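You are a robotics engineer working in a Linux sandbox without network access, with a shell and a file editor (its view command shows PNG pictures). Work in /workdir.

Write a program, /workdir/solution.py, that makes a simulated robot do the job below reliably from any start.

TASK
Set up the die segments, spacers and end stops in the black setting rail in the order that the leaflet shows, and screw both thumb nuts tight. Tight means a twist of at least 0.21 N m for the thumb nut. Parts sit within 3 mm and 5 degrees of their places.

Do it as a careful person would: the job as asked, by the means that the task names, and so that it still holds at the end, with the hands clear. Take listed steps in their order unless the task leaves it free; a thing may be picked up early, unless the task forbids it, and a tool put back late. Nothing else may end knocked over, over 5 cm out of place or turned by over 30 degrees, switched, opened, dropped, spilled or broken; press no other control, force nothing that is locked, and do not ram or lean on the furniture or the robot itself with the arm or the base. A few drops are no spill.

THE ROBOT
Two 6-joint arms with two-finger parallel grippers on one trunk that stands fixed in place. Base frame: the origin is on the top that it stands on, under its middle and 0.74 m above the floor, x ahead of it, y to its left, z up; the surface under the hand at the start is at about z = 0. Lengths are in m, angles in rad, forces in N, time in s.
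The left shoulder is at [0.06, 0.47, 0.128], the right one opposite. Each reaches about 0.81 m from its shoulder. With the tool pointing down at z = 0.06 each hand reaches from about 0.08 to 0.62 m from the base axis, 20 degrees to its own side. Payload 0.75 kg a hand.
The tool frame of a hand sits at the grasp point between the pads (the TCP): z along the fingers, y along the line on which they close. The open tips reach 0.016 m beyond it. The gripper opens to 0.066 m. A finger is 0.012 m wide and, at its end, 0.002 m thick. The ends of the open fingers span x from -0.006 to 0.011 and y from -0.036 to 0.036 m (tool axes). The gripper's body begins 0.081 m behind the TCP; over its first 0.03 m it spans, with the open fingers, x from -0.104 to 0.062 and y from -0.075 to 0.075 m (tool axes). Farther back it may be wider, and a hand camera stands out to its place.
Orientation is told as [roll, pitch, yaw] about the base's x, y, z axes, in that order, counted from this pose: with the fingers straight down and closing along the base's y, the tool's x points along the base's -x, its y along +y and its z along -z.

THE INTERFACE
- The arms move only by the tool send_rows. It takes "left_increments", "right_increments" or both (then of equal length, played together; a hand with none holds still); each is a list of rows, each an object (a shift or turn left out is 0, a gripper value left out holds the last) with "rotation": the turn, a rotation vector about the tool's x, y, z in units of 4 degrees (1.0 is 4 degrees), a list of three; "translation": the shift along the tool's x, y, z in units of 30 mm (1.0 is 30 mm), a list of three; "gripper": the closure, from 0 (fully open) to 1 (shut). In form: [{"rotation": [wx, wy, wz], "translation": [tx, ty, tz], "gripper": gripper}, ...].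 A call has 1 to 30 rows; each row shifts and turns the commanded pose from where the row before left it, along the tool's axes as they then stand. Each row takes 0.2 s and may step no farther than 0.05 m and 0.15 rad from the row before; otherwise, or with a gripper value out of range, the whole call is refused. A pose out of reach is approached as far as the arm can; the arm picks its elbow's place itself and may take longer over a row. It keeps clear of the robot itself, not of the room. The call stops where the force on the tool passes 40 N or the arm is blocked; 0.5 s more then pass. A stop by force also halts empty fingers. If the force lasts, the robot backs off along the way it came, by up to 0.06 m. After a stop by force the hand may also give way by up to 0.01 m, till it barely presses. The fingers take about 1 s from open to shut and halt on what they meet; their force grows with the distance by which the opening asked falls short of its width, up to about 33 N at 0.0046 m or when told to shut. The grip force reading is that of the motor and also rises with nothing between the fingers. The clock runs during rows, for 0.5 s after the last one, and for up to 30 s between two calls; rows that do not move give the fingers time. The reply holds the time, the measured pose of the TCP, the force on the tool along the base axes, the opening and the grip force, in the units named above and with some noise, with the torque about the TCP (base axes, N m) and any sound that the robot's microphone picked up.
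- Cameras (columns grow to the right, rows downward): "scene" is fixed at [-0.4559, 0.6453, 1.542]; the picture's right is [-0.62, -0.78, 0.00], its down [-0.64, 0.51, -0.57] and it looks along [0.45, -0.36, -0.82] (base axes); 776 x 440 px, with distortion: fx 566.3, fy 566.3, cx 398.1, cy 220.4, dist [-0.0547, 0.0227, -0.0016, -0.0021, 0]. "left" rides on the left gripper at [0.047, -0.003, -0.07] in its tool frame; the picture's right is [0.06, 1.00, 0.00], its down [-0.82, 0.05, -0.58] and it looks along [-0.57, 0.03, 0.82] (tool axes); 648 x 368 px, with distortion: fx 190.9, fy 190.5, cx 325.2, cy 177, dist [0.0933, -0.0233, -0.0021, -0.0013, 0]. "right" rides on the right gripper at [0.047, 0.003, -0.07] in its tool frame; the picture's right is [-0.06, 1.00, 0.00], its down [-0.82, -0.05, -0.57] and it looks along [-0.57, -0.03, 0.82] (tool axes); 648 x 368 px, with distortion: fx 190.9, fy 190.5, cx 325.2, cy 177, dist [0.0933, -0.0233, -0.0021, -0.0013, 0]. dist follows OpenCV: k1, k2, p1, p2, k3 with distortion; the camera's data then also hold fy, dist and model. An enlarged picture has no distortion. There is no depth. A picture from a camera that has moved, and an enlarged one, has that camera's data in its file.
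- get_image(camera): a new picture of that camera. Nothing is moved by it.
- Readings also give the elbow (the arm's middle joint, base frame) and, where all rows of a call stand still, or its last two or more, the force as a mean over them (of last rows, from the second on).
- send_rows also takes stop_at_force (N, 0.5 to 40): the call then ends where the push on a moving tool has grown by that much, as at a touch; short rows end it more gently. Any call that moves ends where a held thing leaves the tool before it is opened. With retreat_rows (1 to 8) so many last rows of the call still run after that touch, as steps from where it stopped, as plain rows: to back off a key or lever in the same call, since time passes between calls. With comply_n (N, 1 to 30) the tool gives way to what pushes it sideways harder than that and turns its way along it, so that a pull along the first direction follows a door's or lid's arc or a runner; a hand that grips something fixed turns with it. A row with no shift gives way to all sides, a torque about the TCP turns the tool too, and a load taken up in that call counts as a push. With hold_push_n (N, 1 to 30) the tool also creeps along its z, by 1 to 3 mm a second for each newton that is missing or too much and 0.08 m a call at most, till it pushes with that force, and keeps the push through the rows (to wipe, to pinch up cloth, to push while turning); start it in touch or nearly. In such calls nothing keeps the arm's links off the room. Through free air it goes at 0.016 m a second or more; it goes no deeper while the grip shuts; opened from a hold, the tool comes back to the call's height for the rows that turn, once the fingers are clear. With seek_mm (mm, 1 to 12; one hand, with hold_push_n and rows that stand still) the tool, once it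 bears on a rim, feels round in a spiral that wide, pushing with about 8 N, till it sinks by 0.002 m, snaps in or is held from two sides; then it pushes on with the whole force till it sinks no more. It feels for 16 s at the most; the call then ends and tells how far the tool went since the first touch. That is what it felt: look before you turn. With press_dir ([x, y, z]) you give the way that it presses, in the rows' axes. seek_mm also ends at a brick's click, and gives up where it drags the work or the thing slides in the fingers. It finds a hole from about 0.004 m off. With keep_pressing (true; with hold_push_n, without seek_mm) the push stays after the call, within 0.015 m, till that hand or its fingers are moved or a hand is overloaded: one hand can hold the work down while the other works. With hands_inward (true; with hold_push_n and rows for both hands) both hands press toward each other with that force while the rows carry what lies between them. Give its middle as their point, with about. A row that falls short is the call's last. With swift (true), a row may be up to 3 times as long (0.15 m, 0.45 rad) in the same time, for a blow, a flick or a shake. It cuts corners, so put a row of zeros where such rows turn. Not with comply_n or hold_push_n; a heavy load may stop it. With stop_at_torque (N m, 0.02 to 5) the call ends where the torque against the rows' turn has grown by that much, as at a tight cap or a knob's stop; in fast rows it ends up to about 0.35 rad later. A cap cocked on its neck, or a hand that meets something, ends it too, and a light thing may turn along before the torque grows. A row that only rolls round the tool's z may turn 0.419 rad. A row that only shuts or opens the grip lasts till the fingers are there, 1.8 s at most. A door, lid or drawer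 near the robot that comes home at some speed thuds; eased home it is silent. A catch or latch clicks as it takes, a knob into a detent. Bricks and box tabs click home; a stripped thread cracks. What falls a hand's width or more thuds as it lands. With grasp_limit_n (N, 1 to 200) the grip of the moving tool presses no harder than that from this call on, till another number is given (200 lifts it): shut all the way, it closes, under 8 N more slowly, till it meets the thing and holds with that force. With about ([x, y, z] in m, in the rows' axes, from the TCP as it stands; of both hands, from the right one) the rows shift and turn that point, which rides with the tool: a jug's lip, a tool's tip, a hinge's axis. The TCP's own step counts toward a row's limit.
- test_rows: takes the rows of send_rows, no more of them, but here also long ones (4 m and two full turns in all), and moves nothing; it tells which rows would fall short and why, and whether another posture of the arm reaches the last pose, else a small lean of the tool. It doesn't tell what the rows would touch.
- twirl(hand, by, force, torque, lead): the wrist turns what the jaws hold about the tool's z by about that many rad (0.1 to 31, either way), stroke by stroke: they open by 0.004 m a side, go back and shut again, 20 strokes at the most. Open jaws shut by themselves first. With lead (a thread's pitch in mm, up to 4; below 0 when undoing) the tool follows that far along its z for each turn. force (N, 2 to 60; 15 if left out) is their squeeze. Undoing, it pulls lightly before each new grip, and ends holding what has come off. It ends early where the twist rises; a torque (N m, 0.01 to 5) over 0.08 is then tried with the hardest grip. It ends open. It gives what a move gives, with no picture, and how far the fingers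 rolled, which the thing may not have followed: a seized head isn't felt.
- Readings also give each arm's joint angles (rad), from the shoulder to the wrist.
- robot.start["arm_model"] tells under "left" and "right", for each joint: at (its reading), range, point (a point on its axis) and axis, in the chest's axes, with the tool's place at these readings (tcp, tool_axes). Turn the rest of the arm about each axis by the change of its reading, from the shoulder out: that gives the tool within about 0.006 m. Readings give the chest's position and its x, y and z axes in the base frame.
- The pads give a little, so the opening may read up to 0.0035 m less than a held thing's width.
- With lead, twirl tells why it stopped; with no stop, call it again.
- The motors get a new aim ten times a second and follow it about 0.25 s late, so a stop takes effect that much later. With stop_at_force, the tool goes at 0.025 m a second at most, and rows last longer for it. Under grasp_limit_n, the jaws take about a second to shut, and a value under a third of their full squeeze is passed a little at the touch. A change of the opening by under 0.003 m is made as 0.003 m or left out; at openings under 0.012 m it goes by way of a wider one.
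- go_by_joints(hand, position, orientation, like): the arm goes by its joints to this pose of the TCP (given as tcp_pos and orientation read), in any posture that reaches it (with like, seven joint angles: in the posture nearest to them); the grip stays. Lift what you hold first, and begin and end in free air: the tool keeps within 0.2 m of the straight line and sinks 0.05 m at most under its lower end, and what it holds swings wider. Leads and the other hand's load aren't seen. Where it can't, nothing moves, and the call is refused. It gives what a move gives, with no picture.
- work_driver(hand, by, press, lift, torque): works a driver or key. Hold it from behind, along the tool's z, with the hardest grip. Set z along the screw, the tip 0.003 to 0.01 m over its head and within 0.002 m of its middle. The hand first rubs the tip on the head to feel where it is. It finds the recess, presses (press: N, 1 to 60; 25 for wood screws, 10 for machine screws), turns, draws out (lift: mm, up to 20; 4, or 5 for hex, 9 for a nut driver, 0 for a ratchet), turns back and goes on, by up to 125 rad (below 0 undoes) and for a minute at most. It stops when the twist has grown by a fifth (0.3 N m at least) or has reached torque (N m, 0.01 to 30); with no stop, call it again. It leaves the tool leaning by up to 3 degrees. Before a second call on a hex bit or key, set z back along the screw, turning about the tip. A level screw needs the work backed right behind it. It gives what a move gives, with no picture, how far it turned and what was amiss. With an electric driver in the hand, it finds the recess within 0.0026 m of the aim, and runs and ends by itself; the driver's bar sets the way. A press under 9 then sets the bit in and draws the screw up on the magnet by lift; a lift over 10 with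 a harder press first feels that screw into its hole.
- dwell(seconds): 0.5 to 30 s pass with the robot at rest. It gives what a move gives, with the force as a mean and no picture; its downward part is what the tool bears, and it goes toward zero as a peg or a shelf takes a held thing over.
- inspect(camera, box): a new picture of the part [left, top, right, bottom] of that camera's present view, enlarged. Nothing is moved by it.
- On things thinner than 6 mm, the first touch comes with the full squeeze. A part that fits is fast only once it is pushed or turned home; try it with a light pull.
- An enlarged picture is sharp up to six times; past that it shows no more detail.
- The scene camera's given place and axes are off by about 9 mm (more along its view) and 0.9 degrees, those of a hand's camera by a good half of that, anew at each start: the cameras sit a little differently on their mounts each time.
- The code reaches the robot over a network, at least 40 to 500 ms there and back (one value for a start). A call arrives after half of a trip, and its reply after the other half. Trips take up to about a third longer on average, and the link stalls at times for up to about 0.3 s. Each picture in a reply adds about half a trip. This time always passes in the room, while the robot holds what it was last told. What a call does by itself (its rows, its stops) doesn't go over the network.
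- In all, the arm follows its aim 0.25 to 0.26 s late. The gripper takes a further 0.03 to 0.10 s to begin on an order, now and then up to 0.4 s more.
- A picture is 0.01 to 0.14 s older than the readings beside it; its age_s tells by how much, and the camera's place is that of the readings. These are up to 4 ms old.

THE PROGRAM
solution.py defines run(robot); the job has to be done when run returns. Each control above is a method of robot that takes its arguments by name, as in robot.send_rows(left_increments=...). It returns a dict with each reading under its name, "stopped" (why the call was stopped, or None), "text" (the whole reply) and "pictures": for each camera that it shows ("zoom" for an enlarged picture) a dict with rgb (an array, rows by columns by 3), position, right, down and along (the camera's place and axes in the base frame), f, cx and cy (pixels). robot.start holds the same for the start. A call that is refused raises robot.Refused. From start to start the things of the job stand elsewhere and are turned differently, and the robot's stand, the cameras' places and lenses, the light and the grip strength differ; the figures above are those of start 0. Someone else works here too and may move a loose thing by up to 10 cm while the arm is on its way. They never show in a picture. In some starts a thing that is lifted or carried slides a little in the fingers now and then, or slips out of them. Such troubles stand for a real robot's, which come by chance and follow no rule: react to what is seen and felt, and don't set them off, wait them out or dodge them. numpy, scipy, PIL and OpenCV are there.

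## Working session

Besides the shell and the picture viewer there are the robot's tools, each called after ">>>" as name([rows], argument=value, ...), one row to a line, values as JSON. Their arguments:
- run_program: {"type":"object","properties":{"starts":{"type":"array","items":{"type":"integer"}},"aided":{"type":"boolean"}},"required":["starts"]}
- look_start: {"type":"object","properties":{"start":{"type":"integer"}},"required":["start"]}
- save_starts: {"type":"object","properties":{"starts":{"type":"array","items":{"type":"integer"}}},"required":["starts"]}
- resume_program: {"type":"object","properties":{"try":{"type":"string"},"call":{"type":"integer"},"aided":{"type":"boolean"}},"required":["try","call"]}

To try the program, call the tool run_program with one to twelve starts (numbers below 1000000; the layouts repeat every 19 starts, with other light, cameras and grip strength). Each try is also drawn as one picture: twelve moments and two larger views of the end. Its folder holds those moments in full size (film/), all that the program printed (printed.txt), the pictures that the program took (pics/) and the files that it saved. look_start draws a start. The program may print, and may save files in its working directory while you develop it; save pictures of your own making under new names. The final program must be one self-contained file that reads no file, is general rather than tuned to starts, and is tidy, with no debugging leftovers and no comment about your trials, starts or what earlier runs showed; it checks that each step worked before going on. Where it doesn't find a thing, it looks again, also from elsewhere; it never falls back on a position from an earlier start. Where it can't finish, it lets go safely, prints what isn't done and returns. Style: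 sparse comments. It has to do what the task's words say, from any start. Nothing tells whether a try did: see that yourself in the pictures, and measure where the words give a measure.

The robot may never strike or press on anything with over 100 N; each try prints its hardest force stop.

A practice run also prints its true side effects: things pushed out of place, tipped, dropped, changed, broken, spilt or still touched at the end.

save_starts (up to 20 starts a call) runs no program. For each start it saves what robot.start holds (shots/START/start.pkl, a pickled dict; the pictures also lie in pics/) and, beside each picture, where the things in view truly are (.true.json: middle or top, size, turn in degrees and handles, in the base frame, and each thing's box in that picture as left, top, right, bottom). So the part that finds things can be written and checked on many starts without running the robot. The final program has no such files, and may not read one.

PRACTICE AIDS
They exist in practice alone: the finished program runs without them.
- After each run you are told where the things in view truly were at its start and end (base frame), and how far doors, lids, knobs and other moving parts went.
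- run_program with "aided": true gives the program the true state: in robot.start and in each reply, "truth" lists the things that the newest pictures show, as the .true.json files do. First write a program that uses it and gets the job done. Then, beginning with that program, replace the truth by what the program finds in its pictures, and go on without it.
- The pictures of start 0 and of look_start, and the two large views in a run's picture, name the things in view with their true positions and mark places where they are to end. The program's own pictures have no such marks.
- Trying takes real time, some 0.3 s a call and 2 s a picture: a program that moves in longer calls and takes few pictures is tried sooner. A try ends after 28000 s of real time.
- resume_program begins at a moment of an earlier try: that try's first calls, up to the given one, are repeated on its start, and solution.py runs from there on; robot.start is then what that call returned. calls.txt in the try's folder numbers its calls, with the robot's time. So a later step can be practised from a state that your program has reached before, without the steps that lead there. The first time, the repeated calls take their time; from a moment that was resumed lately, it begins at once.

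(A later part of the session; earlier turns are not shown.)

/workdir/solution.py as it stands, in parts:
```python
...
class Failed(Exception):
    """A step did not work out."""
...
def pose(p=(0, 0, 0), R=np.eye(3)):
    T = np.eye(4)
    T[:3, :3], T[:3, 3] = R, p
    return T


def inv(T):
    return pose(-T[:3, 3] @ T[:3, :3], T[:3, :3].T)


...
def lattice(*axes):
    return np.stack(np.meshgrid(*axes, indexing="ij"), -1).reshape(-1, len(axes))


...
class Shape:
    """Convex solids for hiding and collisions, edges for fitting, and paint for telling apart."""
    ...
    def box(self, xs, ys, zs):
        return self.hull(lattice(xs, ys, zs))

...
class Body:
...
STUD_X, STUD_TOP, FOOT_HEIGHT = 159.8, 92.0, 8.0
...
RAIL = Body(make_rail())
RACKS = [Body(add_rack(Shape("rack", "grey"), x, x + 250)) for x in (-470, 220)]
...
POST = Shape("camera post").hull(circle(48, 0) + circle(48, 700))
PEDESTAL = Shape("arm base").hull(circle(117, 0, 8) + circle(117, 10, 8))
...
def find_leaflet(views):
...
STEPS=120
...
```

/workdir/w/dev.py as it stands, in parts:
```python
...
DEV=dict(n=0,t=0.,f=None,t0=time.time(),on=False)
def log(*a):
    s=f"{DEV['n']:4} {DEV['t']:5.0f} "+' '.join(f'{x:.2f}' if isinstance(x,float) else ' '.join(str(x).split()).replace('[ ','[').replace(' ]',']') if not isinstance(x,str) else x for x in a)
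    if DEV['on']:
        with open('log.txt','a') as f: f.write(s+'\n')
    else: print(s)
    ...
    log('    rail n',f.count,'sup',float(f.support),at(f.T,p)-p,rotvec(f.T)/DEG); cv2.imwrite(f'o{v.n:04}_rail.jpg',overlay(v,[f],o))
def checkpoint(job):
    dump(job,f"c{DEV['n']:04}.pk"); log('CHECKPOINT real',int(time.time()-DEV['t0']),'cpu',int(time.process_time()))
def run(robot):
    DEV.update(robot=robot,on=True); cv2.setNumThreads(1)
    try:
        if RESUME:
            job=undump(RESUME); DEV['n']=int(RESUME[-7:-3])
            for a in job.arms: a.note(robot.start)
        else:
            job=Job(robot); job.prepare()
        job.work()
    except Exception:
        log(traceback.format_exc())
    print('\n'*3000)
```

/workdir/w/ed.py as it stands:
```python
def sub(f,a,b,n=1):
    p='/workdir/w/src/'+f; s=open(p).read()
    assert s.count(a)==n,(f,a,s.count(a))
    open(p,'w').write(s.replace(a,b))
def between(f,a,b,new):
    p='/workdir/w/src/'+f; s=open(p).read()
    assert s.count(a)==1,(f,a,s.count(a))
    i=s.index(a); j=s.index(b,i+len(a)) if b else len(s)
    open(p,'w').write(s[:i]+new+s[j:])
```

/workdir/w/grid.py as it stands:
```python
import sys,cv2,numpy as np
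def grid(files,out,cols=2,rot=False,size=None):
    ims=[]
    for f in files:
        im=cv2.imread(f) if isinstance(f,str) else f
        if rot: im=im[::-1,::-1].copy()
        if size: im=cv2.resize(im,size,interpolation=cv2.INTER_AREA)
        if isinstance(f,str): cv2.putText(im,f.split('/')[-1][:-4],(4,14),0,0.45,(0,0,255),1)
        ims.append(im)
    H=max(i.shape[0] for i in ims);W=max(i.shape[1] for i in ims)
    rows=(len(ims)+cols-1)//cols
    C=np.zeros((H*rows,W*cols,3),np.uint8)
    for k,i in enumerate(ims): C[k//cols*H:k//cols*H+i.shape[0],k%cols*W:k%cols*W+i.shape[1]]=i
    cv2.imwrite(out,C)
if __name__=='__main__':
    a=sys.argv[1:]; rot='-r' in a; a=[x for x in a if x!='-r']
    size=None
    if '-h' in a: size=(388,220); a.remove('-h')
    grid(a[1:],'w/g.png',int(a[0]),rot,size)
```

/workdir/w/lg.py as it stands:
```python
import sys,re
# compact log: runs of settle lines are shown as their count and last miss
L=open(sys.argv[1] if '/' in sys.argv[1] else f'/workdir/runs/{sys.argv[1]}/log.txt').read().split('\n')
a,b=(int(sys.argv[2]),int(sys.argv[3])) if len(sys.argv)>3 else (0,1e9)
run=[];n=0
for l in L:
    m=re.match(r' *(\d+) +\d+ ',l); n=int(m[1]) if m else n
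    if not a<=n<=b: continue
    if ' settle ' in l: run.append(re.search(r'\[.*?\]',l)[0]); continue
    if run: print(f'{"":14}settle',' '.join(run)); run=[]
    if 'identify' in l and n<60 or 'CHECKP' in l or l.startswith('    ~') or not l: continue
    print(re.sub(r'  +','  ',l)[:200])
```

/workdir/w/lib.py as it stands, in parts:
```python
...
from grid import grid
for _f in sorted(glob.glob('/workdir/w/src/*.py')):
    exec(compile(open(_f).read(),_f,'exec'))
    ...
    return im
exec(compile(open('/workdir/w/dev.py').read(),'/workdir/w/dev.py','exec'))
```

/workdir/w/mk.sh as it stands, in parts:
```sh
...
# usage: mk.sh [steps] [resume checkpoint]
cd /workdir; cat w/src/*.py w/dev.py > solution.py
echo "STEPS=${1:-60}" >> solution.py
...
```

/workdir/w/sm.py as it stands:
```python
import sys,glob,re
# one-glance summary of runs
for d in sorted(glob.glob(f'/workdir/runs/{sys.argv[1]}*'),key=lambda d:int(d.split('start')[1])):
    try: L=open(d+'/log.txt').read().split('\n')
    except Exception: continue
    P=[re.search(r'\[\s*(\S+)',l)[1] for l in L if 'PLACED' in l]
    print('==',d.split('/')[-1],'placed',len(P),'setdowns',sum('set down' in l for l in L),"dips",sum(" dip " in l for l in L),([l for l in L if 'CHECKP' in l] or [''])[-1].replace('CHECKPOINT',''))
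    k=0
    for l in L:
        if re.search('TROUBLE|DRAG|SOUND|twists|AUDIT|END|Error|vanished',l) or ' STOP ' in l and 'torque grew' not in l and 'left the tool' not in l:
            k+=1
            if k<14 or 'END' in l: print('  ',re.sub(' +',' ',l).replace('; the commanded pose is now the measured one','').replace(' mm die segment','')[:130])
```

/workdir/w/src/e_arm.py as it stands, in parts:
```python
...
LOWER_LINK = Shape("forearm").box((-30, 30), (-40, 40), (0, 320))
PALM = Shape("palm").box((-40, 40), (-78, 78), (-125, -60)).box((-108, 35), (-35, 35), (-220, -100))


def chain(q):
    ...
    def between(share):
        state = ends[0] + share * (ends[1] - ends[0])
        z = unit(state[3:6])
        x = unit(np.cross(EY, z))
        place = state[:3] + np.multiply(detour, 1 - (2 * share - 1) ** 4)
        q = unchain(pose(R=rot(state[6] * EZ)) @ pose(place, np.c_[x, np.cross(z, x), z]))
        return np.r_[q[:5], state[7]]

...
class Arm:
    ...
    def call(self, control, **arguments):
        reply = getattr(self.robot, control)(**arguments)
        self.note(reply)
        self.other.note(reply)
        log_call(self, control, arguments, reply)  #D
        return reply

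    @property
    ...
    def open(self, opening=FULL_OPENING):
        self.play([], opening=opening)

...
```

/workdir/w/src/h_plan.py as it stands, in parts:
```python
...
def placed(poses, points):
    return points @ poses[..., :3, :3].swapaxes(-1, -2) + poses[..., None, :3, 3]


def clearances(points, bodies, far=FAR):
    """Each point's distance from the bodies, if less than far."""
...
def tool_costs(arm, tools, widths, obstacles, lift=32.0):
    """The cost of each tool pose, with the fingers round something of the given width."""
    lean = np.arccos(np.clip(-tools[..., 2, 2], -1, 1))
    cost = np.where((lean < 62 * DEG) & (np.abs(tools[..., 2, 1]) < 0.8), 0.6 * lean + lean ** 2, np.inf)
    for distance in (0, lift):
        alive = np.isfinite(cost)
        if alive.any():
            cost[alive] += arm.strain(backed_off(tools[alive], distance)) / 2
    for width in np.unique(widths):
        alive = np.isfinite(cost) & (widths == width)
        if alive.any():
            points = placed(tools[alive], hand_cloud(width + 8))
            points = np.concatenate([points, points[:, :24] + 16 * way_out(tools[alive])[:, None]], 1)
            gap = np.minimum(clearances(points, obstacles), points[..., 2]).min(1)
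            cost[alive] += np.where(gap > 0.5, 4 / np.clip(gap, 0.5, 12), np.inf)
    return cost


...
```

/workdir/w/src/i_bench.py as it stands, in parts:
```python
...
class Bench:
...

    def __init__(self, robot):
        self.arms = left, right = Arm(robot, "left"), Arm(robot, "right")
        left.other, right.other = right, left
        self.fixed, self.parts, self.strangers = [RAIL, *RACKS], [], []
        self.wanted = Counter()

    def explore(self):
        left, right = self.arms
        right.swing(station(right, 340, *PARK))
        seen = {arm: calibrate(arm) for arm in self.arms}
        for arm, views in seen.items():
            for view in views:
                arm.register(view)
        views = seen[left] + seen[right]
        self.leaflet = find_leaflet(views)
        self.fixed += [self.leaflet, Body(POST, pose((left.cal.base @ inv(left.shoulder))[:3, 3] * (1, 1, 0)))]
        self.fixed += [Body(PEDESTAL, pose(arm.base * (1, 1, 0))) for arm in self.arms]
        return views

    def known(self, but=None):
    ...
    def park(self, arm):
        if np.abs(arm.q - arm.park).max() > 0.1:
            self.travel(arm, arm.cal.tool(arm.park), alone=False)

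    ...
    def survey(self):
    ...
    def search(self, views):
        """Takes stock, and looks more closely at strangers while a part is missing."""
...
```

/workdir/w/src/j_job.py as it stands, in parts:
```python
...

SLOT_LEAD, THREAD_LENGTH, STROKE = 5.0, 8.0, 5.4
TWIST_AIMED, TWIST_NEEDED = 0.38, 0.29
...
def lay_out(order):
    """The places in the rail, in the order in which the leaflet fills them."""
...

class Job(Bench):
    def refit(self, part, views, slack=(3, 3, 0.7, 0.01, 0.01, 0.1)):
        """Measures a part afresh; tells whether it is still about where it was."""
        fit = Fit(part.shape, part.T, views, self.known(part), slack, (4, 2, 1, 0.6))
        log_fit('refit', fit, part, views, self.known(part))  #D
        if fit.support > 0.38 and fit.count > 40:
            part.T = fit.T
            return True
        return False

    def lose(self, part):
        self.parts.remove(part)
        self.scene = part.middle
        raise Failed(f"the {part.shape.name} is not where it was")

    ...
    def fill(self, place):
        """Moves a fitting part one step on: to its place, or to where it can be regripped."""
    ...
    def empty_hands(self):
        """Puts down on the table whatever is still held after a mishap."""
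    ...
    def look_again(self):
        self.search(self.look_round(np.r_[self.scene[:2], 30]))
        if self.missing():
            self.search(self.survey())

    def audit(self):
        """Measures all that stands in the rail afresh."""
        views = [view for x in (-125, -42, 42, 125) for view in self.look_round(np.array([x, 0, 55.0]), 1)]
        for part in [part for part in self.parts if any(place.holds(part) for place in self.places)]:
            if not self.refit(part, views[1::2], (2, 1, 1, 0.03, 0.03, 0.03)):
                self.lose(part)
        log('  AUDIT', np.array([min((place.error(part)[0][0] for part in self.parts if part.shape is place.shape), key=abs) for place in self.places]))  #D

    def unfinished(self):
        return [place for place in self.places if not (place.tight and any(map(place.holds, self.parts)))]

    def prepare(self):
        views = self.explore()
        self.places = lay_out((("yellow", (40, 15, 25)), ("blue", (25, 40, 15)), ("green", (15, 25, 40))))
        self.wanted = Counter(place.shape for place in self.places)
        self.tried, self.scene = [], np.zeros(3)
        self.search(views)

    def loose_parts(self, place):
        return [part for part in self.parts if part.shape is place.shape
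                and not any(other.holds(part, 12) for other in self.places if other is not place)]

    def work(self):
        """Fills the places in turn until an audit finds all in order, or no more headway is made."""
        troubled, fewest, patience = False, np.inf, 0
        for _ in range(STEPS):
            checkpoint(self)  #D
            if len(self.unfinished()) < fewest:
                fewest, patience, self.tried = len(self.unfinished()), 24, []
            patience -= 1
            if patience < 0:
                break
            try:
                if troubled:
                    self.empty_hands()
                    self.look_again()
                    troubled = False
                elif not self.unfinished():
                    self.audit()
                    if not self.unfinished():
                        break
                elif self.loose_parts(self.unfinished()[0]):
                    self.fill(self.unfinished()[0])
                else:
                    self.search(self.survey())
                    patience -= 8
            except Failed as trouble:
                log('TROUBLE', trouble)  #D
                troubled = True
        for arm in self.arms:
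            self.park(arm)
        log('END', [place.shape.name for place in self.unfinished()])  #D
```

View /workdir/w/g.png

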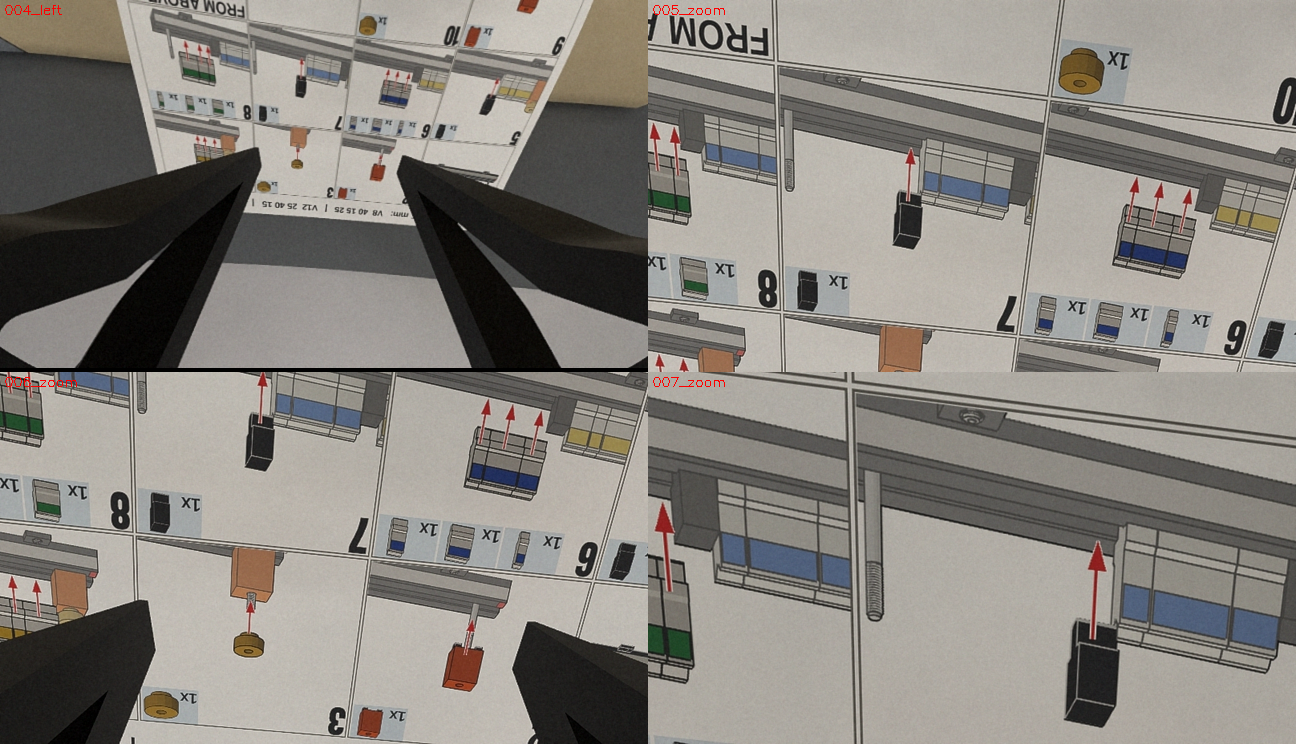

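```bash
cd /workdir && rm -rf w/src_019 && cp -r w/src w/src_019 && cat > /tmp/e1.py <<'EOF'
exec(open('/workdir/w/ed.py').read())
sub('e_arm.py','''PALM = Shape("palm").box((-40, 40), (-78, 78), (-125, -60)).box((-108, 35), (-35, 35), (-220, -100))
''','''PALM = Shape("palm").box((-40, 40), (-78, 78), (-125, -60)).box((-108, 35), (-35, 35), (-220, -100))
HAND_BOUNDS = Shape("hand").box((-106, 68), (-78, 78), (-220, -78)).box((0, 68), (-28, 28), (-80, -56))
''')
sub('e_arm.py','''        reply = getattr(self.robot, control)(**arguments)
''','''        try:
            reply = getattr(self.robot, control)(**arguments)
        except self.robot.Refused as refusal:
            self.command = self.read
            raise Failed(f"{control} was refused: {refusal}") from None
''')
sub('h_plan.py','''            gap = np.minimum(clearances(points, obstacles), points[..., 2]).min(1)
''','''            studs = placed(np.linalg.inv(tools[alive]), lattice([-STUD_X, STUD_X], [0], [STUD_TOP]))
            gap = np.c_[clearances(points, obstacles), points[..., 2], clearances(studs, [Body(HAND_BOUNDS)])].min(1)
''')
sub('j_job.py','''SLOT_LEAD, THREAD_LENGTH''','''LEAFLET_ORDER = (("yellow", (40, 15, 25)), ("blue", (25, 40, 15)), ("green", (15, 25, 40)))
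SLOT_LEAD, THREAD_LENGTH''')
sub('j_job.py','''class Job(Bench):
''','''class Job(Bench):
    def __init__(self, robot):
        self.places = lay_out(LEAFLET_ORDER)
        super().__init__(robot, Counter(place.shape for place in self.places))
        self.tried, self.scene = [], np.zeros(3)

''')
between('j_job.py','    def prepare(self):','    def loose_parts','')
between('j_job.py','    def work(self):',None,'''    def work(self):
        """Fills the places in turn until an audit finds all in order, or no more headway is made."""
        troubled, fewest, patience = False, np.inf, 1
        while patience > 0:
            checkpoint(self)  #D
            if len(self.unfinished()) < fewest:
                fewest, patience, self.tried = len(self.unfinished()), 25, []
            patience -= 1
            try:
                if troubled:
                    self.empty_hands()
                    self.look_again()
                    troubled = False
                elif not self.unfinished():
                    self.audit()
                    if not self.unfinished():
                        return
                elif self.loose_parts(self.unfinished()[0]):
                    self.fill(self.unfinished()[0])
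                else:
                    self.search(self.survey())
                    patience -= 8
            except Failed as trouble:
                log('TROUBLE', trouble)  #D
                print(f"Looking again: {trouble}")
                troubled = True
        raise Failed("no more headway is made")

    def wind_up(self):
        self.empty_hands()
        for arm in self.arms:
            self.park(arm)


def succeeds(step, attempts):
    for _ in range(attempts):
        try:
            step()
            return True
        except Failed as trouble:
            log('TROUBLE', trouble)  #D
            print(f"Broken off: {trouble}")
    return False


def run(robot):
    cv2.setNumThreads(1)
    job = Job(robot)
    if succeeds(job.explore, 3):
        succeeds(job.work, 1)
        succeeds(job.wind_up, 3)
    for place in job.unfinished():
        print(f"Not done: item {job.places.index(place) + 1} of {len(job.places)}, the {place.shape.name}")
    if not job.unfinished():
        print("All parts are in their places and both thumb nuts are tight.")
''')
sub('i_bench.py','''    def __init__(self, robot):
''','''    def __init__(self, robot, wanted):
''')
sub('i_bench.py','''        self.fixed, self.parts, self.strangers = [RAIL, *RACKS], [], []
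        self.wanted = Counter()

    def explore(self):
''','''        self.wanted, self.fixed, self.parts, self.strangers = wanted, [], [], []

    def explore(self):
        """Calibrates both arms and finds out what is on the table."""
''')
sub('i_bench.py','''        self.leaflet = find_leaflet(views)
        self.fixed += [self.leaflet, Body(POST, pose((left.cal.base @ inv(left.shoulder))[:3, 3] * (1, 1, 0)))]
        self.fixed += [Body(PEDESTAL, pose(arm.base * (1, 1, 0))) for arm in self.arms]
        return views
''','''        post = Body(POST, pose((left.cal.base @ inv(left.shoulder))[:3, 3] * (1, 1, 0)))
        self.fixed = [RAIL, *RACKS, find_leaflet(views), post]
        self.fixed += [Body(PEDESTAL, pose(arm.base * (1, 1, 0))) for arm in self.arms]
        self.search(views)
''')
EOF
python3 /tmp/e1.py
python3 - <<'EOF'
p='/workdir/w/dev.py'; s=open(p).read()
s=s.replace('''def checkpoint(job):
''','''def checkpoint(job):
    DEV['steps']=DEV.get('steps',0)+1
    if DEV['steps']>STEPS: raise Failed('steps')
''')
s=s.replace('''            job=Job(robot); job.prepare()
        job.work()
''','''            job=Job(robot); succeeds(job.explore,3)
        succeeds(job.work,1); succeeds(job.wind_up,3)
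        log('END', [place.shape.name for place in job.unfinished()])
''')
open(p,'w').write(s)
EOF
cat > w/fin.py <<'EOF'
import glob,re
parts=[]
for f in sorted(glob.glob('/workdir/w/src/*.py')):
    s=''.join(l for l in open(f) if not l.rstrip().endswith('#D'))
    parts.append(s.strip('\n'))
s='\n\n\n'.join(parts)+'\n'
s=re.sub(r'\n{4,}','\n\n\n',s)
assert not re.search(r'\blog(_\w+)?\(|DEV|STEPS|checkpoint',s)
open('/workdir/solution.py','w').write(s); open('/workdir/w/final.py','w').write(s)
compile(s,'solution.py','exec'); print(s.count('\n'),'lines, longest',max(map(len,s.split('\n'))))
EOF
python3 w/fin.py; python3 -m pyflakes solution.py 2>&1 | head; w/mk.sh 120
```

```text
1892 lines, longest 124
python3.13: No module named pyflakes
```

>>> run_program(starts=[16], aided=true)

```text
start 16: the program ran to its end; ended at 953 s after 562 calls; force stops 9, the hardest at 52 N; side effects: none; picture: runs/020_start16/film.png
truly, at the start (base frame, m): end stop middle [0.218, 0.412, 0.047], turned -90.0 degrees; long yellow die segment middle [0.381, 0.385, 0.031], turned 124.0 degrees; short yellow die segment middle [0.217, 0.349, 0.044], turned -90.0 degrees; middle yellow die segment middle [0.33, 0.151, 0.031], turned -87.0 degrees; spacer block middle [0.263, 0.488, 0.022], turned 12.0 degrees; middle blue die segment middle [0.372, -0.199, 0.031], turned 25.0 degrees; long blue die segment middle [0.368, 0.07, 0.031], turned -18.0 degrees; short blue die segment middle [0.302, 0.371, 0.044], turned -90.0 degrees; spacer block middle [0.096, -0.359, 0.022], turned -97.0 degrees; short green die segment middle [0.218, -0.408, 0.044], turned -90.0 degrees; middle green die segment middle [0.145, -0.468, 0.054], turned 100.0 degrees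; long green die segment middle [0.384, -0.136, 0.031], turned 2.0 degrees; end stop middle [0.218, -0.472, 0.047], turned -90.0 degrees; thumb nut middle [0.142, 0.001, 0.009], turned -5.0 degrees; thumb nut middle [0.201, -0.563, 0.009], turned 150.0 degrees; longest green die segment middle [0.303, -0.46, 0.044], turned -90.0 degrees
truly, at the end (base frame, m): end stop middle [0.26, 0.129, 0.047], turned -90.0 degrees; long yellow die segment middle [0.26, 0.091, 0.044], turned 90.0 degrees; short yellow die segment middle [0.26, 0.064, 0.044], turned -90.0 degrees; middle yellow die segment middle [0.26, 0.044, 0.044], turned -90.0 degrees; spacer block middle [0.26, 0.021, 0.035], turned -90.0 degrees; middle blue die segment middle [0.26, -0.002, 0.044], turned 90.0 degrees; long blue die segment middle [0.26, -0.034, 0.044], turned -90.0 degrees; short blue die segment middle [0.26, -0.062, 0.044], turned -90.0 degrees; spacer block middle [0.094, -0.365, 0.022], turned -95.0 degrees; short green die segment middle [0.218, -0.408, 0.044], turned -90.0 degrees; middle green die segment middle [0.175, -0.49, 0.026], turned 90.0 degrees; long green die segment middle [0.384, -0.136, 0.031], turned 2.0 degrees; end stop middle [0.218, -0.472, 0.047], turned -89.0 degrees; thumb nut middle [0.26, 0.13, 0.083], turned 6.0 degrees; thumb nut middle [0.201, -0.563, 0.009], turned 150.0 degrees; longest green die segment middle [0.303, -0.46, 0.044], turned -90.0 degrees
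```

```bash
cd /workdir && python3 w/sm.py 020; python3 w/lg.py 020_start16 | grep -n -E 'FILL|TROUBLE|DRAG|stock|STOP|picking' | cut -c1-210 | tail -50
```

```text
== 020_start16 placed 9 setdowns 0 dips 19  557   937  real 740 cpu 111
    166 291 twists 0.39 0.44 opening 27.40
    359 534 DRAG right [324.3 -159. 57.3] [0.3 -0.3 -0.9] [-33.8 9.1 0.]
    367 555 STOP send_rows stopped in row 5 (right hand): the force on the tool passed its limit at 52 N (the readings are from after
    367 555 TROUBLE the right arm: stopped in row 5 (right hand): the force on the tool passed its limit at 52 N (the readings are fr
    378 572 vanished green 25 [437.7 -113.4 53.4] [0.0, 0.7792207792207793, 0.0]
    388 588 DRAG right [324.3 -159. 57.3] [0.3 -0.3 -0.9] [-33.8 9.1 0.]
    395 624 STOP send_rows stopped in row 4 (right hand): the force on the tool passed its limit at 52 N (the readings are from after
    395 624 TROUBLE the right arm: stopped in row 4 (right hand): the force on the tool passed its limit at 52 N (the readings are fr
    406 642 DRAG right [322.2 -166.6 57.3] [0.4 0.1 -0.9] [-33.8 9.1 0.]
    411 653 STOP send_rows stopped in row 5 (right hand): the force on the tool passed its limit at 44 N (the readings are from after
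    411 653 TROUBLE the right arm: stopped in row 5 (right hand): the force on the tool passed its limit at 44 N (the readings are fr
    421 666 DRAG right [322.2 -166.6 57.3] [0.4 0.1 -0.9] [-33.8 9.1 0.]
    426 681 STOP send_rows stopped in row 5 (right hand): the force on the tool passed its limit at 46 N (the readings are from after
    562 952 END ['spacer', 'green 15', 'green 25', 'green 40', 'end stop', 'thumb nut']
184: 421  666 FILL spacer [49.6 0. 13.] from [329.6 -164.3 21.8] up [-0. -0. 1.]
185: 421  666  DRAG right [322.2 -166.6 57.3] [0.4 0.1 -0.9] [-33.8 9.1 0.]
187: 426  681  STOP send_rows stopped in row 5 (right hand): the force on the tool passed its limit at 46 N (the readings are from after the stop); the commanded pose is now the measured one time: 681.1 |
188: 426  681 TROUBLE the right arm: stopped in row 5 (right hand): the force on the tool passed its limit at 46 N (the readings are from after the stop); the commanded pose is now the measured one
189: 436  694  stock 18 missing [] strangers []
190: 436  694 FILL spacer [49.6 0. 13.] from [329.6 -164.3 21.8] up [-0. -0. 1.]
191: 436  694  DRAG right [324.7 -161.7 58.2] [0.3 -0.2 -0.9] [-33.8 9.1 0.]
192: 439  706  STOP send_rows None time: 705.7 | left_tcp_pos: [0.2124, 0.5886, 0.2207] | left_orientation: [-0.025, 0.005, -0.181] | left_wrist_force: [0.2, 0.4, -0.6] | left_moment: [0.0, -0.03, 0.01] |
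193: 439  706 TROUBLE the right arm: out of reach
194: 449  718  stock 18 missing [] strangers []
195: 449  718 FILL spacer [49.6 0. 13.] from [329.6 -164.3 21.8] up [-0. -0. 1.]
196: 449  718  DRAG right [324.7 -161.7 58.2] [0.3 -0.2 -0.9] [-33.8 9.1 0.]
198: 454  733  STOP send_rows stopped in row 5 (right hand): the force on the tool passed its limit at 42 N (the readings are from after the stop); the commanded pose is now the measured one time: 733.0 |
199: 454  733 TROUBLE the right arm: stopped in row 5 (right hand): the force on the tool passed its limit at 42 N (the readings are from after the stop); the commanded pose is now the measured one
200: 464  746  stock 18 missing [] strangers []
201: 464  746 FILL spacer [49.6 0. 13.] from [329.6 -164.3 21.8] up [-0. -0. 1.]
202: 464  746  DRAG right [323.9 -164.4 58.2] [0.3 -0. -0.9] [-33.8 9.1 0.]
204: 469  760  STOP send_rows stopped in row 5 (right hand): the force on the tool passed its limit at 49 N (the readings are from after the stop); the commanded pose is now the measured one time: 760.1 |
205: 469  760 TROUBLE the right arm: stopped in row 5 (right hand): the force on the tool passed its limit at 49 N (the readings are from after the stop); the commanded pose is now the measured one
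206: 480  777  stock 18 missing [] strangers []
207: 480  777 FILL spacer [49.6 0. 13.] from [329.6 -164.3 21.8] up [-0. -0. 1.]
208: 480  777  DRAG right [323.9 -164.4 58.2] [0.3 -0. -0.9] [-33.8 9.1 0.]
210: 485  790  STOP send_rows stopped in row 5 (right hand): the force on the tool passed its limit at 42 N (the readings are from after the stop); the commanded pose is now the measured one time: 789.7 |
211: 485  790 TROUBLE the right arm: stopped in row 5 (right hand): the force on the tool passed its limit at 42 N (the readings are from after the stop); the commanded pose is now the measured one
212: 496  807  stock 18 missing [] strangers []
213: 496  807 FILL spacer [49.6 0. 13.] from [329.6 -164.3 21.8] up [-0. -0. 1.]
214: 496  807  DRAG right [322.2 -166.6 57.3] [0.4 0.1 -0.9] [-33.8 9.1 0.]
216: 502  824  STOP send_rows stopped in row 4 (right hand): the force on the tool passed its limit at 51 N (the readings are from after the stop); the commanded pose is now the measured one time: 824.3 |
217: 502  824 TROUBLE the right arm: stopped in row 4 (right hand): the force on the tool passed its limit at 51 N (the readings are from after the stop); the commanded pose is now the measured one
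218: 513  841  stock 18 missing [] strangers [(array([430.7, -76.5, 29.5]), 45.46288940637527)]
219: 513  841 FILL spacer [49.6 0. 13.] from [329.6 -164.3 21.8] up [-0. -0. 1.]
220: 513  841  DRAG right [322.2 -166.6 57.3] [0.4 0.1 -0.9] [-33.8 9.1 0.]
222: 518  857  STOP send_rows stopped in row 6 (right hand): the force on the tool passed its limit at 47 N (the readings are from after the stop); the commanded pose is now the measured one time: 856.9 |
223: 518  857 TROUBLE the right arm: stopped in row 6 (right hand): the force on the tool passed its limit at 47 N (the readings are from after the stop); the commanded pose is now the measured one
224: 529  874  stock 18 missing [] strangers [(array([433.5, -77.9, 25.1]), 54.96797864450567)]
225: 529  874 FILL spacer [49.6 0. 13.] from [329.6 -164.3 21.8] up [-0. -0. 1.]
226: 529  874  DRAG right [324.3 -159. 57.3] [0.3 -0.3 -0.9] [-33.8 9.1 0.]
227: 532  887  STOP send_rows None time: 886.8 | left_tcp_pos: [0.2124, 0.5886, 0.2207] | left_orientation: [-0.025, 0.005, -0.181] | left_wrist_force: [0.2, 0.0, -0.3] | left_moment: [-0.02, -0.02, -0.01
228: 532  887 TROUBLE the right arm: out of reach
229: 543  905  stock 18 missing [] strangers [(array([429.9, -78. , 23.8]), 46.0)]
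230: 543  905 FILL spacer [49.6 0. 13.] from [329.6 -164.3 21.8] up [-0. -0. 1.]
231: 543  905  DRAG right [324.3 -159. 57.3] [0.3 -0.3 -0.9] [-33.8 9.1 0.]
232: 546  918  STOP send_rows None time: 918.5 | left_tcp_pos: [0.2124, 0.5886, 0.2207] | left_orientation: [-0.025, 0.005, -0.181] | left_wrist_force: [0.8, -0.5, -0.5] | left_moment: [-0.02, -0.01, 0.02
233: 546  918 TROUBLE the right arm: out of reach
234: 557  937  stock 18 missing [] strangers [(array([429.8, -78. , 23.7]), 44.0)]
235: 557  937 FILL spacer [49.6 0. 13.] from [329.6 -164.3 21.8] up [-0. -0. 1.]
236: 557  937  DRAG right [322.2 -162.3 57.3] [0.4 -0.1 -0.9] [-33.8 9.1 0.]
237: 560  946  STOP send_rows None time: 946.4 | left_tcp_pos: [0.2124, 0.5886, 0.2207] | left_orientation: [-0.025, 0.005, -0.181] | left_wrist_force: [-0.4, -0.2, 0.1] | left_moment: [-0.05, 0.01, -0.03
238: 560  946 TROUBLE the right arm: out of reach
239: 560  946 TROUBLE no more headway is made
```

View /workdir/runs/020_start16/film.png

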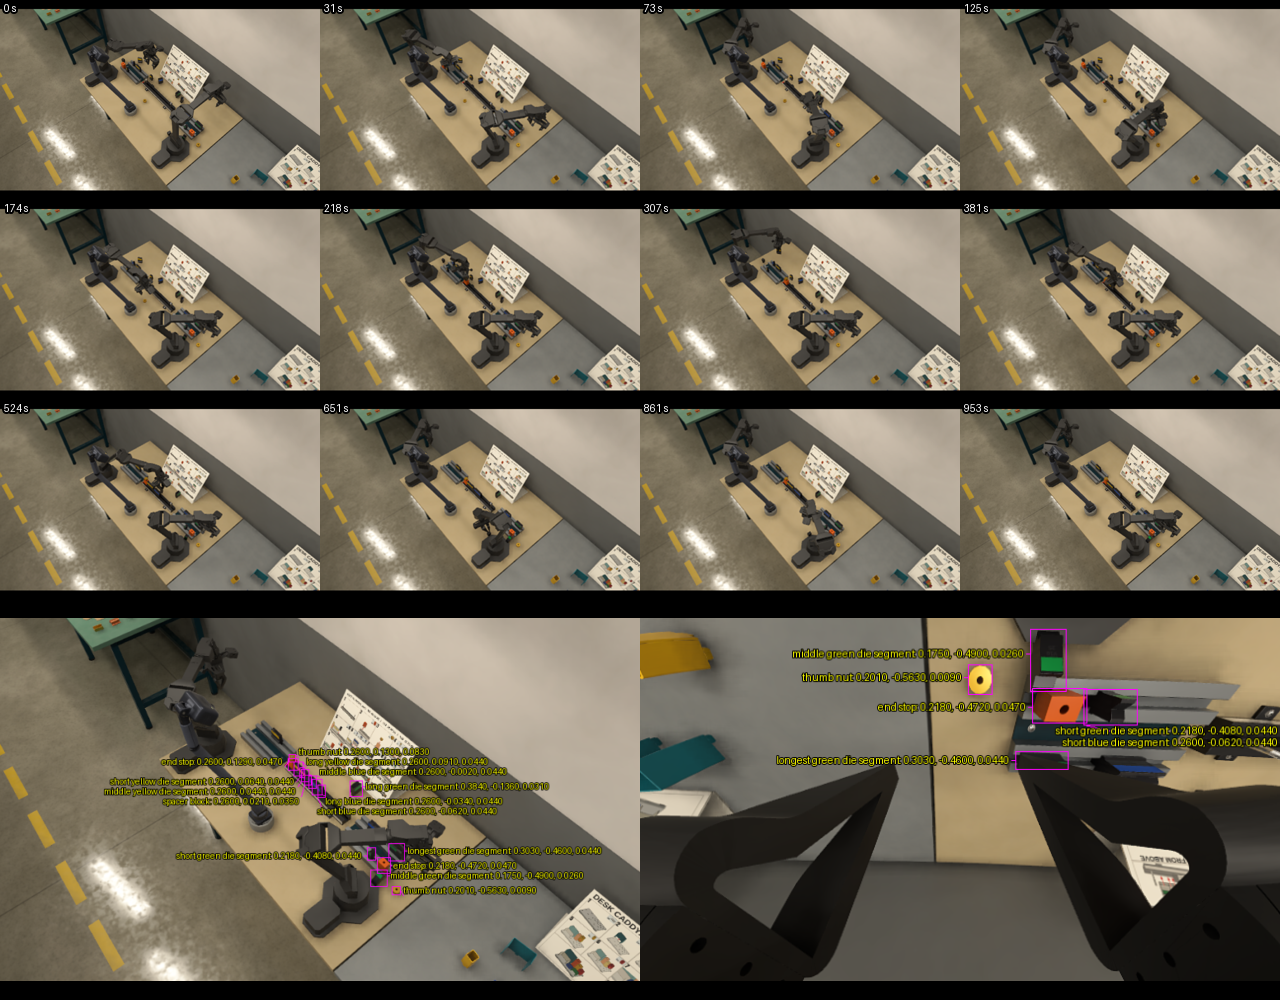

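```bash
cd /workdir && python3 w/lg.py 020_start16 355 397 | cut -c1-250; sed -n '360,368p;389,396p' runs/020_start16/calls.log; cat runs/014_start16/log.txt | tail -40 | cut -c1-250
```

```text
              settle [0.5 1.6 0.9]
 359  534  refit blue 15 m n 101 sup 0.98 moved [-0.7 -0.3 -0.7] [-0.1 0.8 -0.] at [30.9 -0.3 42.8]
 359  534  PLACED blue 15 mm die segment [-1.1 -0.3 -0.7]
 359  534 FILL spacer [49.6 0. 13.] from [329.6 -164.3 21.8] up [-0. -0. 1.]
 359  534  DRAG right [324.3 -159. 57.3] [0.3 -0.3 -0.9] [-33.8 9.1 0.]
              settle [1. -2.9 -8.3] [1.6 -0.8 -0.7] [0.2 -0.2 -1.]
 367  555  STOP send_rows stopped in row 5 (right hand): the force on the tool passed its limit at 52 N (the readings are from after the stop); the commanded pose is now the measured one time: 554.7 |
 367  555 TROUBLE the right arm: stopped in row 5 (right hand): the force on the tool passed its limit at 52 N (the readings are from after the stop); the commanded pose is now the measured one
 378  572  vanished green 25 mm die segment [437.7 -113.4 53.4] [0.0, 0.7792207792207793, 0.0]
 378  572  stock 17 missing ['green 25 mm die segment'] strangers [(array([455.3, -82.4, 39.]), 452.1358705887169), (array([485.2, -55. , 21.3]), 147.143096130673), (array([425.5, -96.4, 52.7]), 71.0)
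 388  588  identify green 25  [458.7 -98.9 32.2] up [0.1 1. -0.] sup 0.14 paint 0.67 merit 266 rival 0.03 upright
 388  588  identify green 25  [458.7 -98.9 32.2] up [0.1 1. -0.] sup 0.14 paint 0.67 merit 266 rival 0.03 upright
 388  588  identify green 15  [449.3 -93.8 29.] up [0.6 0.8 -0.] sup 0.08 paint 0.70 merit -795 rival 2.37 upright
 388  588  identify spacer [412.1 12. 42.7] up [-0. -0. 1.] sup 0.20 paint 0.10 merit -964 rival 1.89 upright
 388  588  stock 17 missing ['green 25 mm die segment'] strangers [(array([459. , -80.3, 33.9]), 890.9578409418795), (array([431.8, -84.4, 31.2]), 33.0), (array([396.2, 7. , 34.9]), 41.495999319226954
 388  588  identify green 25  [460.4 -84.9 26.1] up [-0. 0.7 0.7] sup 0.57 paint 0.89 merit 13319 rival 0.00 leaning
 388  588  stock 18 missing [] strangers [(array([396.2, 7. , 34.9]), 41.495999319226954)]
 388  588 FILL spacer [49.6 0. 13.] from [329.6 -164.3 21.8] up [-0. -0. 1.]
 388  588  DRAG right [324.3 -159. 57.3] [0.3 -0.3 -0.9] [-33.8 9.1 0.]
              settle [2.6 -4.6 -10.3] [0.6 -1.6 -1.] [-0.4 0.3 -1.]
 395  624  STOP send_rows stopped in row 4 (right hand): the force on the tool passed its limit at 52 N (the readings are from after the stop); the commanded pose is now the measured one time: 623.9 |
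 395  624 TROUBLE the right arm: stopped in row 4 (right hand): the force on the tool passed its limit at 52 N (the readings are from after the stop); the commanded pose is now the measured one
360 538.7 left send_rows [28.16, 3.94, 132.18] q [-1.1906, 0.6919, 0.8556, -0.0261, 1.4323, 0.4047] c [-1.1908, 0.6817, 0.8661, -0.0346, 1.4291, 0.4116] w 44.5 0.0 F [-1.3, 3.3, -0.8]
361 544.1 left send_rows [-619.7, -47.91, 222.2] q [0.6717, -0.5352, 2.0889, -0.0151, 1.6052, 0.8523] c [0.6469, -0.5485, 2.0766, 0.0021, 1.6154, 0.8306] w 66.1 0.1 F [5.6, 3.3, 3.1]
362 548.0 right send_rows [319.63, -162.9, 140.56] q [1.0569, -0.3938, 2.3462, 0.1025, 1.6746, -0.5149] c [1.0429, -0.3898, 2.3496, 0.1115, 1.6818, -0.5305] w 65.4 0.1 F [1.8, -0.2, 3.4]
363 549.4 right send_rows [319.83, -162.99, 140.06] q [1.0568, -0.3939, 2.3481, 0.1025, 1.6728, -0.5151] c [1.0429, -0.3898, 2.3496, 0.1115, 1.6818, -0.5305] w 8.0 0.1 F [0.0, -0.4, 2.7]
364 551.4 right send_rows [323.51, -154.9, 69.46] q [1.0199, -0.2428, 2.4929, 0.0877, 1.3813, -0.5881] c [1.0119, -0.2338, 2.4969, 0.101, 1.3859, -0.5999] w 8.0 0.0 F [0.3, 0.7, 4.4]
365 552.3 right send_rows [322.96, -156.96, 61.88] q [1.0225, -0.2252, 2.509, 0.098, 1.3456, -0.5913] c [1.0224, -0.2128, 2.514, 0.1173, 1.3524, -0.6005] w 7.6 0.0 F [3.3, 0.0, 12.5]
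366 553.3 right send_rows [324.27, -157.53, 62.18] q [1.0275, -0.2261, 2.5103, 0.0934, 1.3502, -0.5879] c [1.0233, -0.2104, 2.5149, 0.1086, 1.361, -0.6014] w 7.6 0.1 F [2.2, 1.1, 9.3]
367 554.7 right send_rows [323.59, -157.53, 61.28] q [1.0293, -0.2232, 2.5106, 0.0942, 1.3448, -0.5824] c [1.0683, -0.0785, 2.393, 0.1379, 1.3221, -0.5711] w 7.2 0.1 F [2.1, 1.2, 11.9]
368 556.6 right send_rows [322.81, -156.61, 139.32] q [1.0239, -0.3896, 2.3479, 0.0886, 1.6733, -0.5476] c [1.0286, -0.4062, 2.3426, 0.0931, 1.6755, -0.5407] w 8.0 0.0 F [1.0, 0.4, -6.6]
389 615.1 right send_rows [323.99, -132.29, 143.71] q [0.8644, -0.3647, 2.3109, 0.0821, 1.6765, -0.1253] c [1.0362, -0.4063, 2.3534, 0.0874, 1.6816, -0.5384] w 66.1 0.0 F [4.7, 4.5, 1.1]
390 617.1 right send_rows [323.31, -158.21, 140.82] q [1.0331, -0.3947, 2.3468, 0.0881, 1.6805, -0.5356] c [1.0362, -0.4063, 2.3534, 0.0874, 1.6816, -0.5384] w 66.1 0.1 F [4.6, 6.1, 0.7]
391 618.7 right send_rows [323.62, -158.38, 140.81] q [1.0337, -0.3961, 2.3478, 0.0878, 1.6808, -0.5419] c [1.0362, -0.4063, 2.3534, 0.0874, 1.6816, -0.5384] w 7.2 0.1 F [2.7, 3.3, -0.8]
392 620.9 right send_rows [321.91, -153.28, 71.55] q [1.0193, -0.2443, 2.4838, 0.0853, 1.3881, -0.593] c [1.0181, -0.2377, 2.4962, 0.0851, 1.3813, -0.5943] w 7.2 0.1 F [-1.1, 1.1, 4.2]
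393 621.7 right send_rows [323.9, -156.2, 62.17] q [1.0258, -0.2278, 2.5093, 0.0899, 1.3471, -0.5936] c [1.0287, -0.2139, 2.5227, 0.0925, 1.3413, -0.5924] w 6.8 0.1 F [2.3, 0.2, 9.0]
394 622.5 right send_rows [324.77, -158.02, 62.17] q [1.029, -0.2266, 2.5115, 0.0933, 1.3514, -0.5927] c [1.0271, -0.2098, 2.5236, 0.0975, 1.3547, -0.5924] w 6.8 0.1 F [1.9, 0.7, 7.3]
395 623.9 right send_rows [322.99, -157.22, 60.99] q [1.0286, -0.2257, 2.5117, 0.095, 1.3398, -0.5812] c [1.0741, -0.0775, 2.4004, 0.1211, 1.319, -0.5609] w 6.8 0.1 F [1.8, 0.5, 11.4]
396 625.7 right send_rows [324.8, -156.15, 138.32] q [1.0141, -0.3963, 2.3557, 0.0877, 1.6694, -0.5602] c [1.0279, -0.4087, 2.3427, 0.0936, 1.6714, -0.5392] w 7.2 0.0 F [-0.2, 0.0, -5.1]cat: runs/014_start16/log.txt: No such file or directory
```

```bash
cd /workdir && export OMP_NUM_THREADS=1 OPENBLAS_NUM_THREADS=1; sed -n '368,388p' runs/020_start16/calls.log | grep send_rows | cut -c1-220; cat w/q4.py; python3 w/q4.py 020_start16 445 -105 40 70 270 390 12; ls runs/014_start16; cat runs/014_start16/printed.txt | grep -v '^$' | head -70 | cut -c1-250
```

```text
368 556.6 right send_rows [322.81, -156.61, 139.32] q [1.0239, -0.3896, 2.3479, 0.0886, 1.6733, -0.5476] c [1.0286, -0.4062, 2.3426, 0.0931, 1.6755, -0.5407] w 8.0 0.0 F [1.0, 0.4, -6.6]
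369 559.9 right send_rows [350.45, -126.2, 171.04] q [0.9172, -0.7901, 2.3979, -0.0407, 1.6041, -1.7697] c [0.9245, -0.8008, 2.4005, -0.0476, 1.6059, -1.7613] w 66.1 0.1 F [3.6, 5.4, 2.7]
372 566.9 right send_rows [246.05, -157.09, 148.92] q [1.2928, -0.2545, 2.149, -0.0009, 1.621, 2.1791] c [1.3176, -0.2186, 2.1211, 0.0011, 1.6322, 2.4114] w 66.1 0.0 F [-1.4, -6.7, -3.2]
373 568.3 right send_rows [239.59, -159.74, 147.36] q [1.3159, -0.2246, 2.1288, 0.001, 1.6281, 2.4038] c [1.3176, -0.2186, 2.1211, 0.0011, 1.6322, 2.4114] w 66.1 0.1 F [-2.1, -7.3, -2.5]
376 572.5 right send_rows [324.37, -206.68, 168.91] q [1.5713, -0.7253, 2.3784, -0.0395, 1.6406, 1.0585] c [1.5786, -0.7382, 2.3804, -0.0363, 1.6503, 1.0634] w 66.1 0.0 F [0.6, 6.9, 2.8]
379 575.6 right send_rows [431.66, -117.2, 180.69] q [0.2982, -0.8689, 2.4037, -0.1232, 1.7224, 0.2991] c [0.3431, -0.876, 2.4023, -0.1319, 1.7338, 0.3445] w 66.1 0.1 F [3.8, 2.0, 2.7]
382 579.6 right send_rows [539.47, -75.06, 154.87] q [-0.7546, -0.3172, 2.2201, 0.0815, 1.7145, -2.0319] c [-0.7512, -0.3178, 2.2046, 0.0781, 1.7161, -2.0236] w 66.1 0.0 F [-3.3, 3.2, -1.8]
385 586.5 right send_rows [468.52, 0.13, 158.03] q [-0.2122, -0.2238, 2.104, 0.039, 1.6652, 2.0106] c [-0.1377, -0.2199, 2.0819, 0.0242, 1.6621, 2.5279] w 66.1 0.1 F [-6.8, 1.6, -2.7]
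386 588.3 right send_rows [457.68, 6.96, 157.84] q [-0.1405, -0.2178, 2.0931, 0.0318, 1.6585, 2.5184] c [-0.1377, -0.2199, 2.0819, 0.0242, 1.6621, 2.5279] w 66.1 0.1 F [-2.0, -0.7, -2.2]
exec(open('/workdir/w/lib.py').read())
import subprocess
# q4.py RUN x y z radius from to : crops round a point
R='/workdir/runs/'+sys.argv[1]+'/'; p=np.array([float(a) for a in sys.argv[2:5]]); rad=float(sys.argv[5]); a,b=int(sys.argv[6]),int(sys.argv[7])
vs=[load_view(f) for f in sorted(glob.glob(R+'v*.pk')) if a<=int(f[-7:-3])<=b]
vs=[v for v in vs if v.sees(p+8*sphere(8)).all()]
vs.sort(key=lambda v:-v.f/norm(p-v.eye)); ch=[]
for v in vs:
    if all(unit(v.eye-p)@unit(c.eye-p)<.97 for c in ch): ch.append(v)
ims=[]
for v in ch[:int(sys.argv[8]) if len(sys.argv)>8 else 6]:
    u=v.project(p); r=rad*v.f/norm(p-v.eye); M=np.array([[180/r,0,180-u[0]*180/r],[0,180/r,180-u[1]*180/r]])
    im=cv2.warpAffine((255*(v.rgb[...,::-1]/255.)**.6).astype(np.uint8),M,(360,360),flags=cv2.INTER_CUBIC)
    cv2.imwrite(f'/tmp/{v.n}.png',im[::-1,::-1]); ims.append(f'/tmp/{v.n}.png')
subprocess.run(['python3','/workdir/w/grid.py','3']+ims)
calls.log
calls.txt
film
film.png
pics
printed.txt
solution.py
tests.pkl
```

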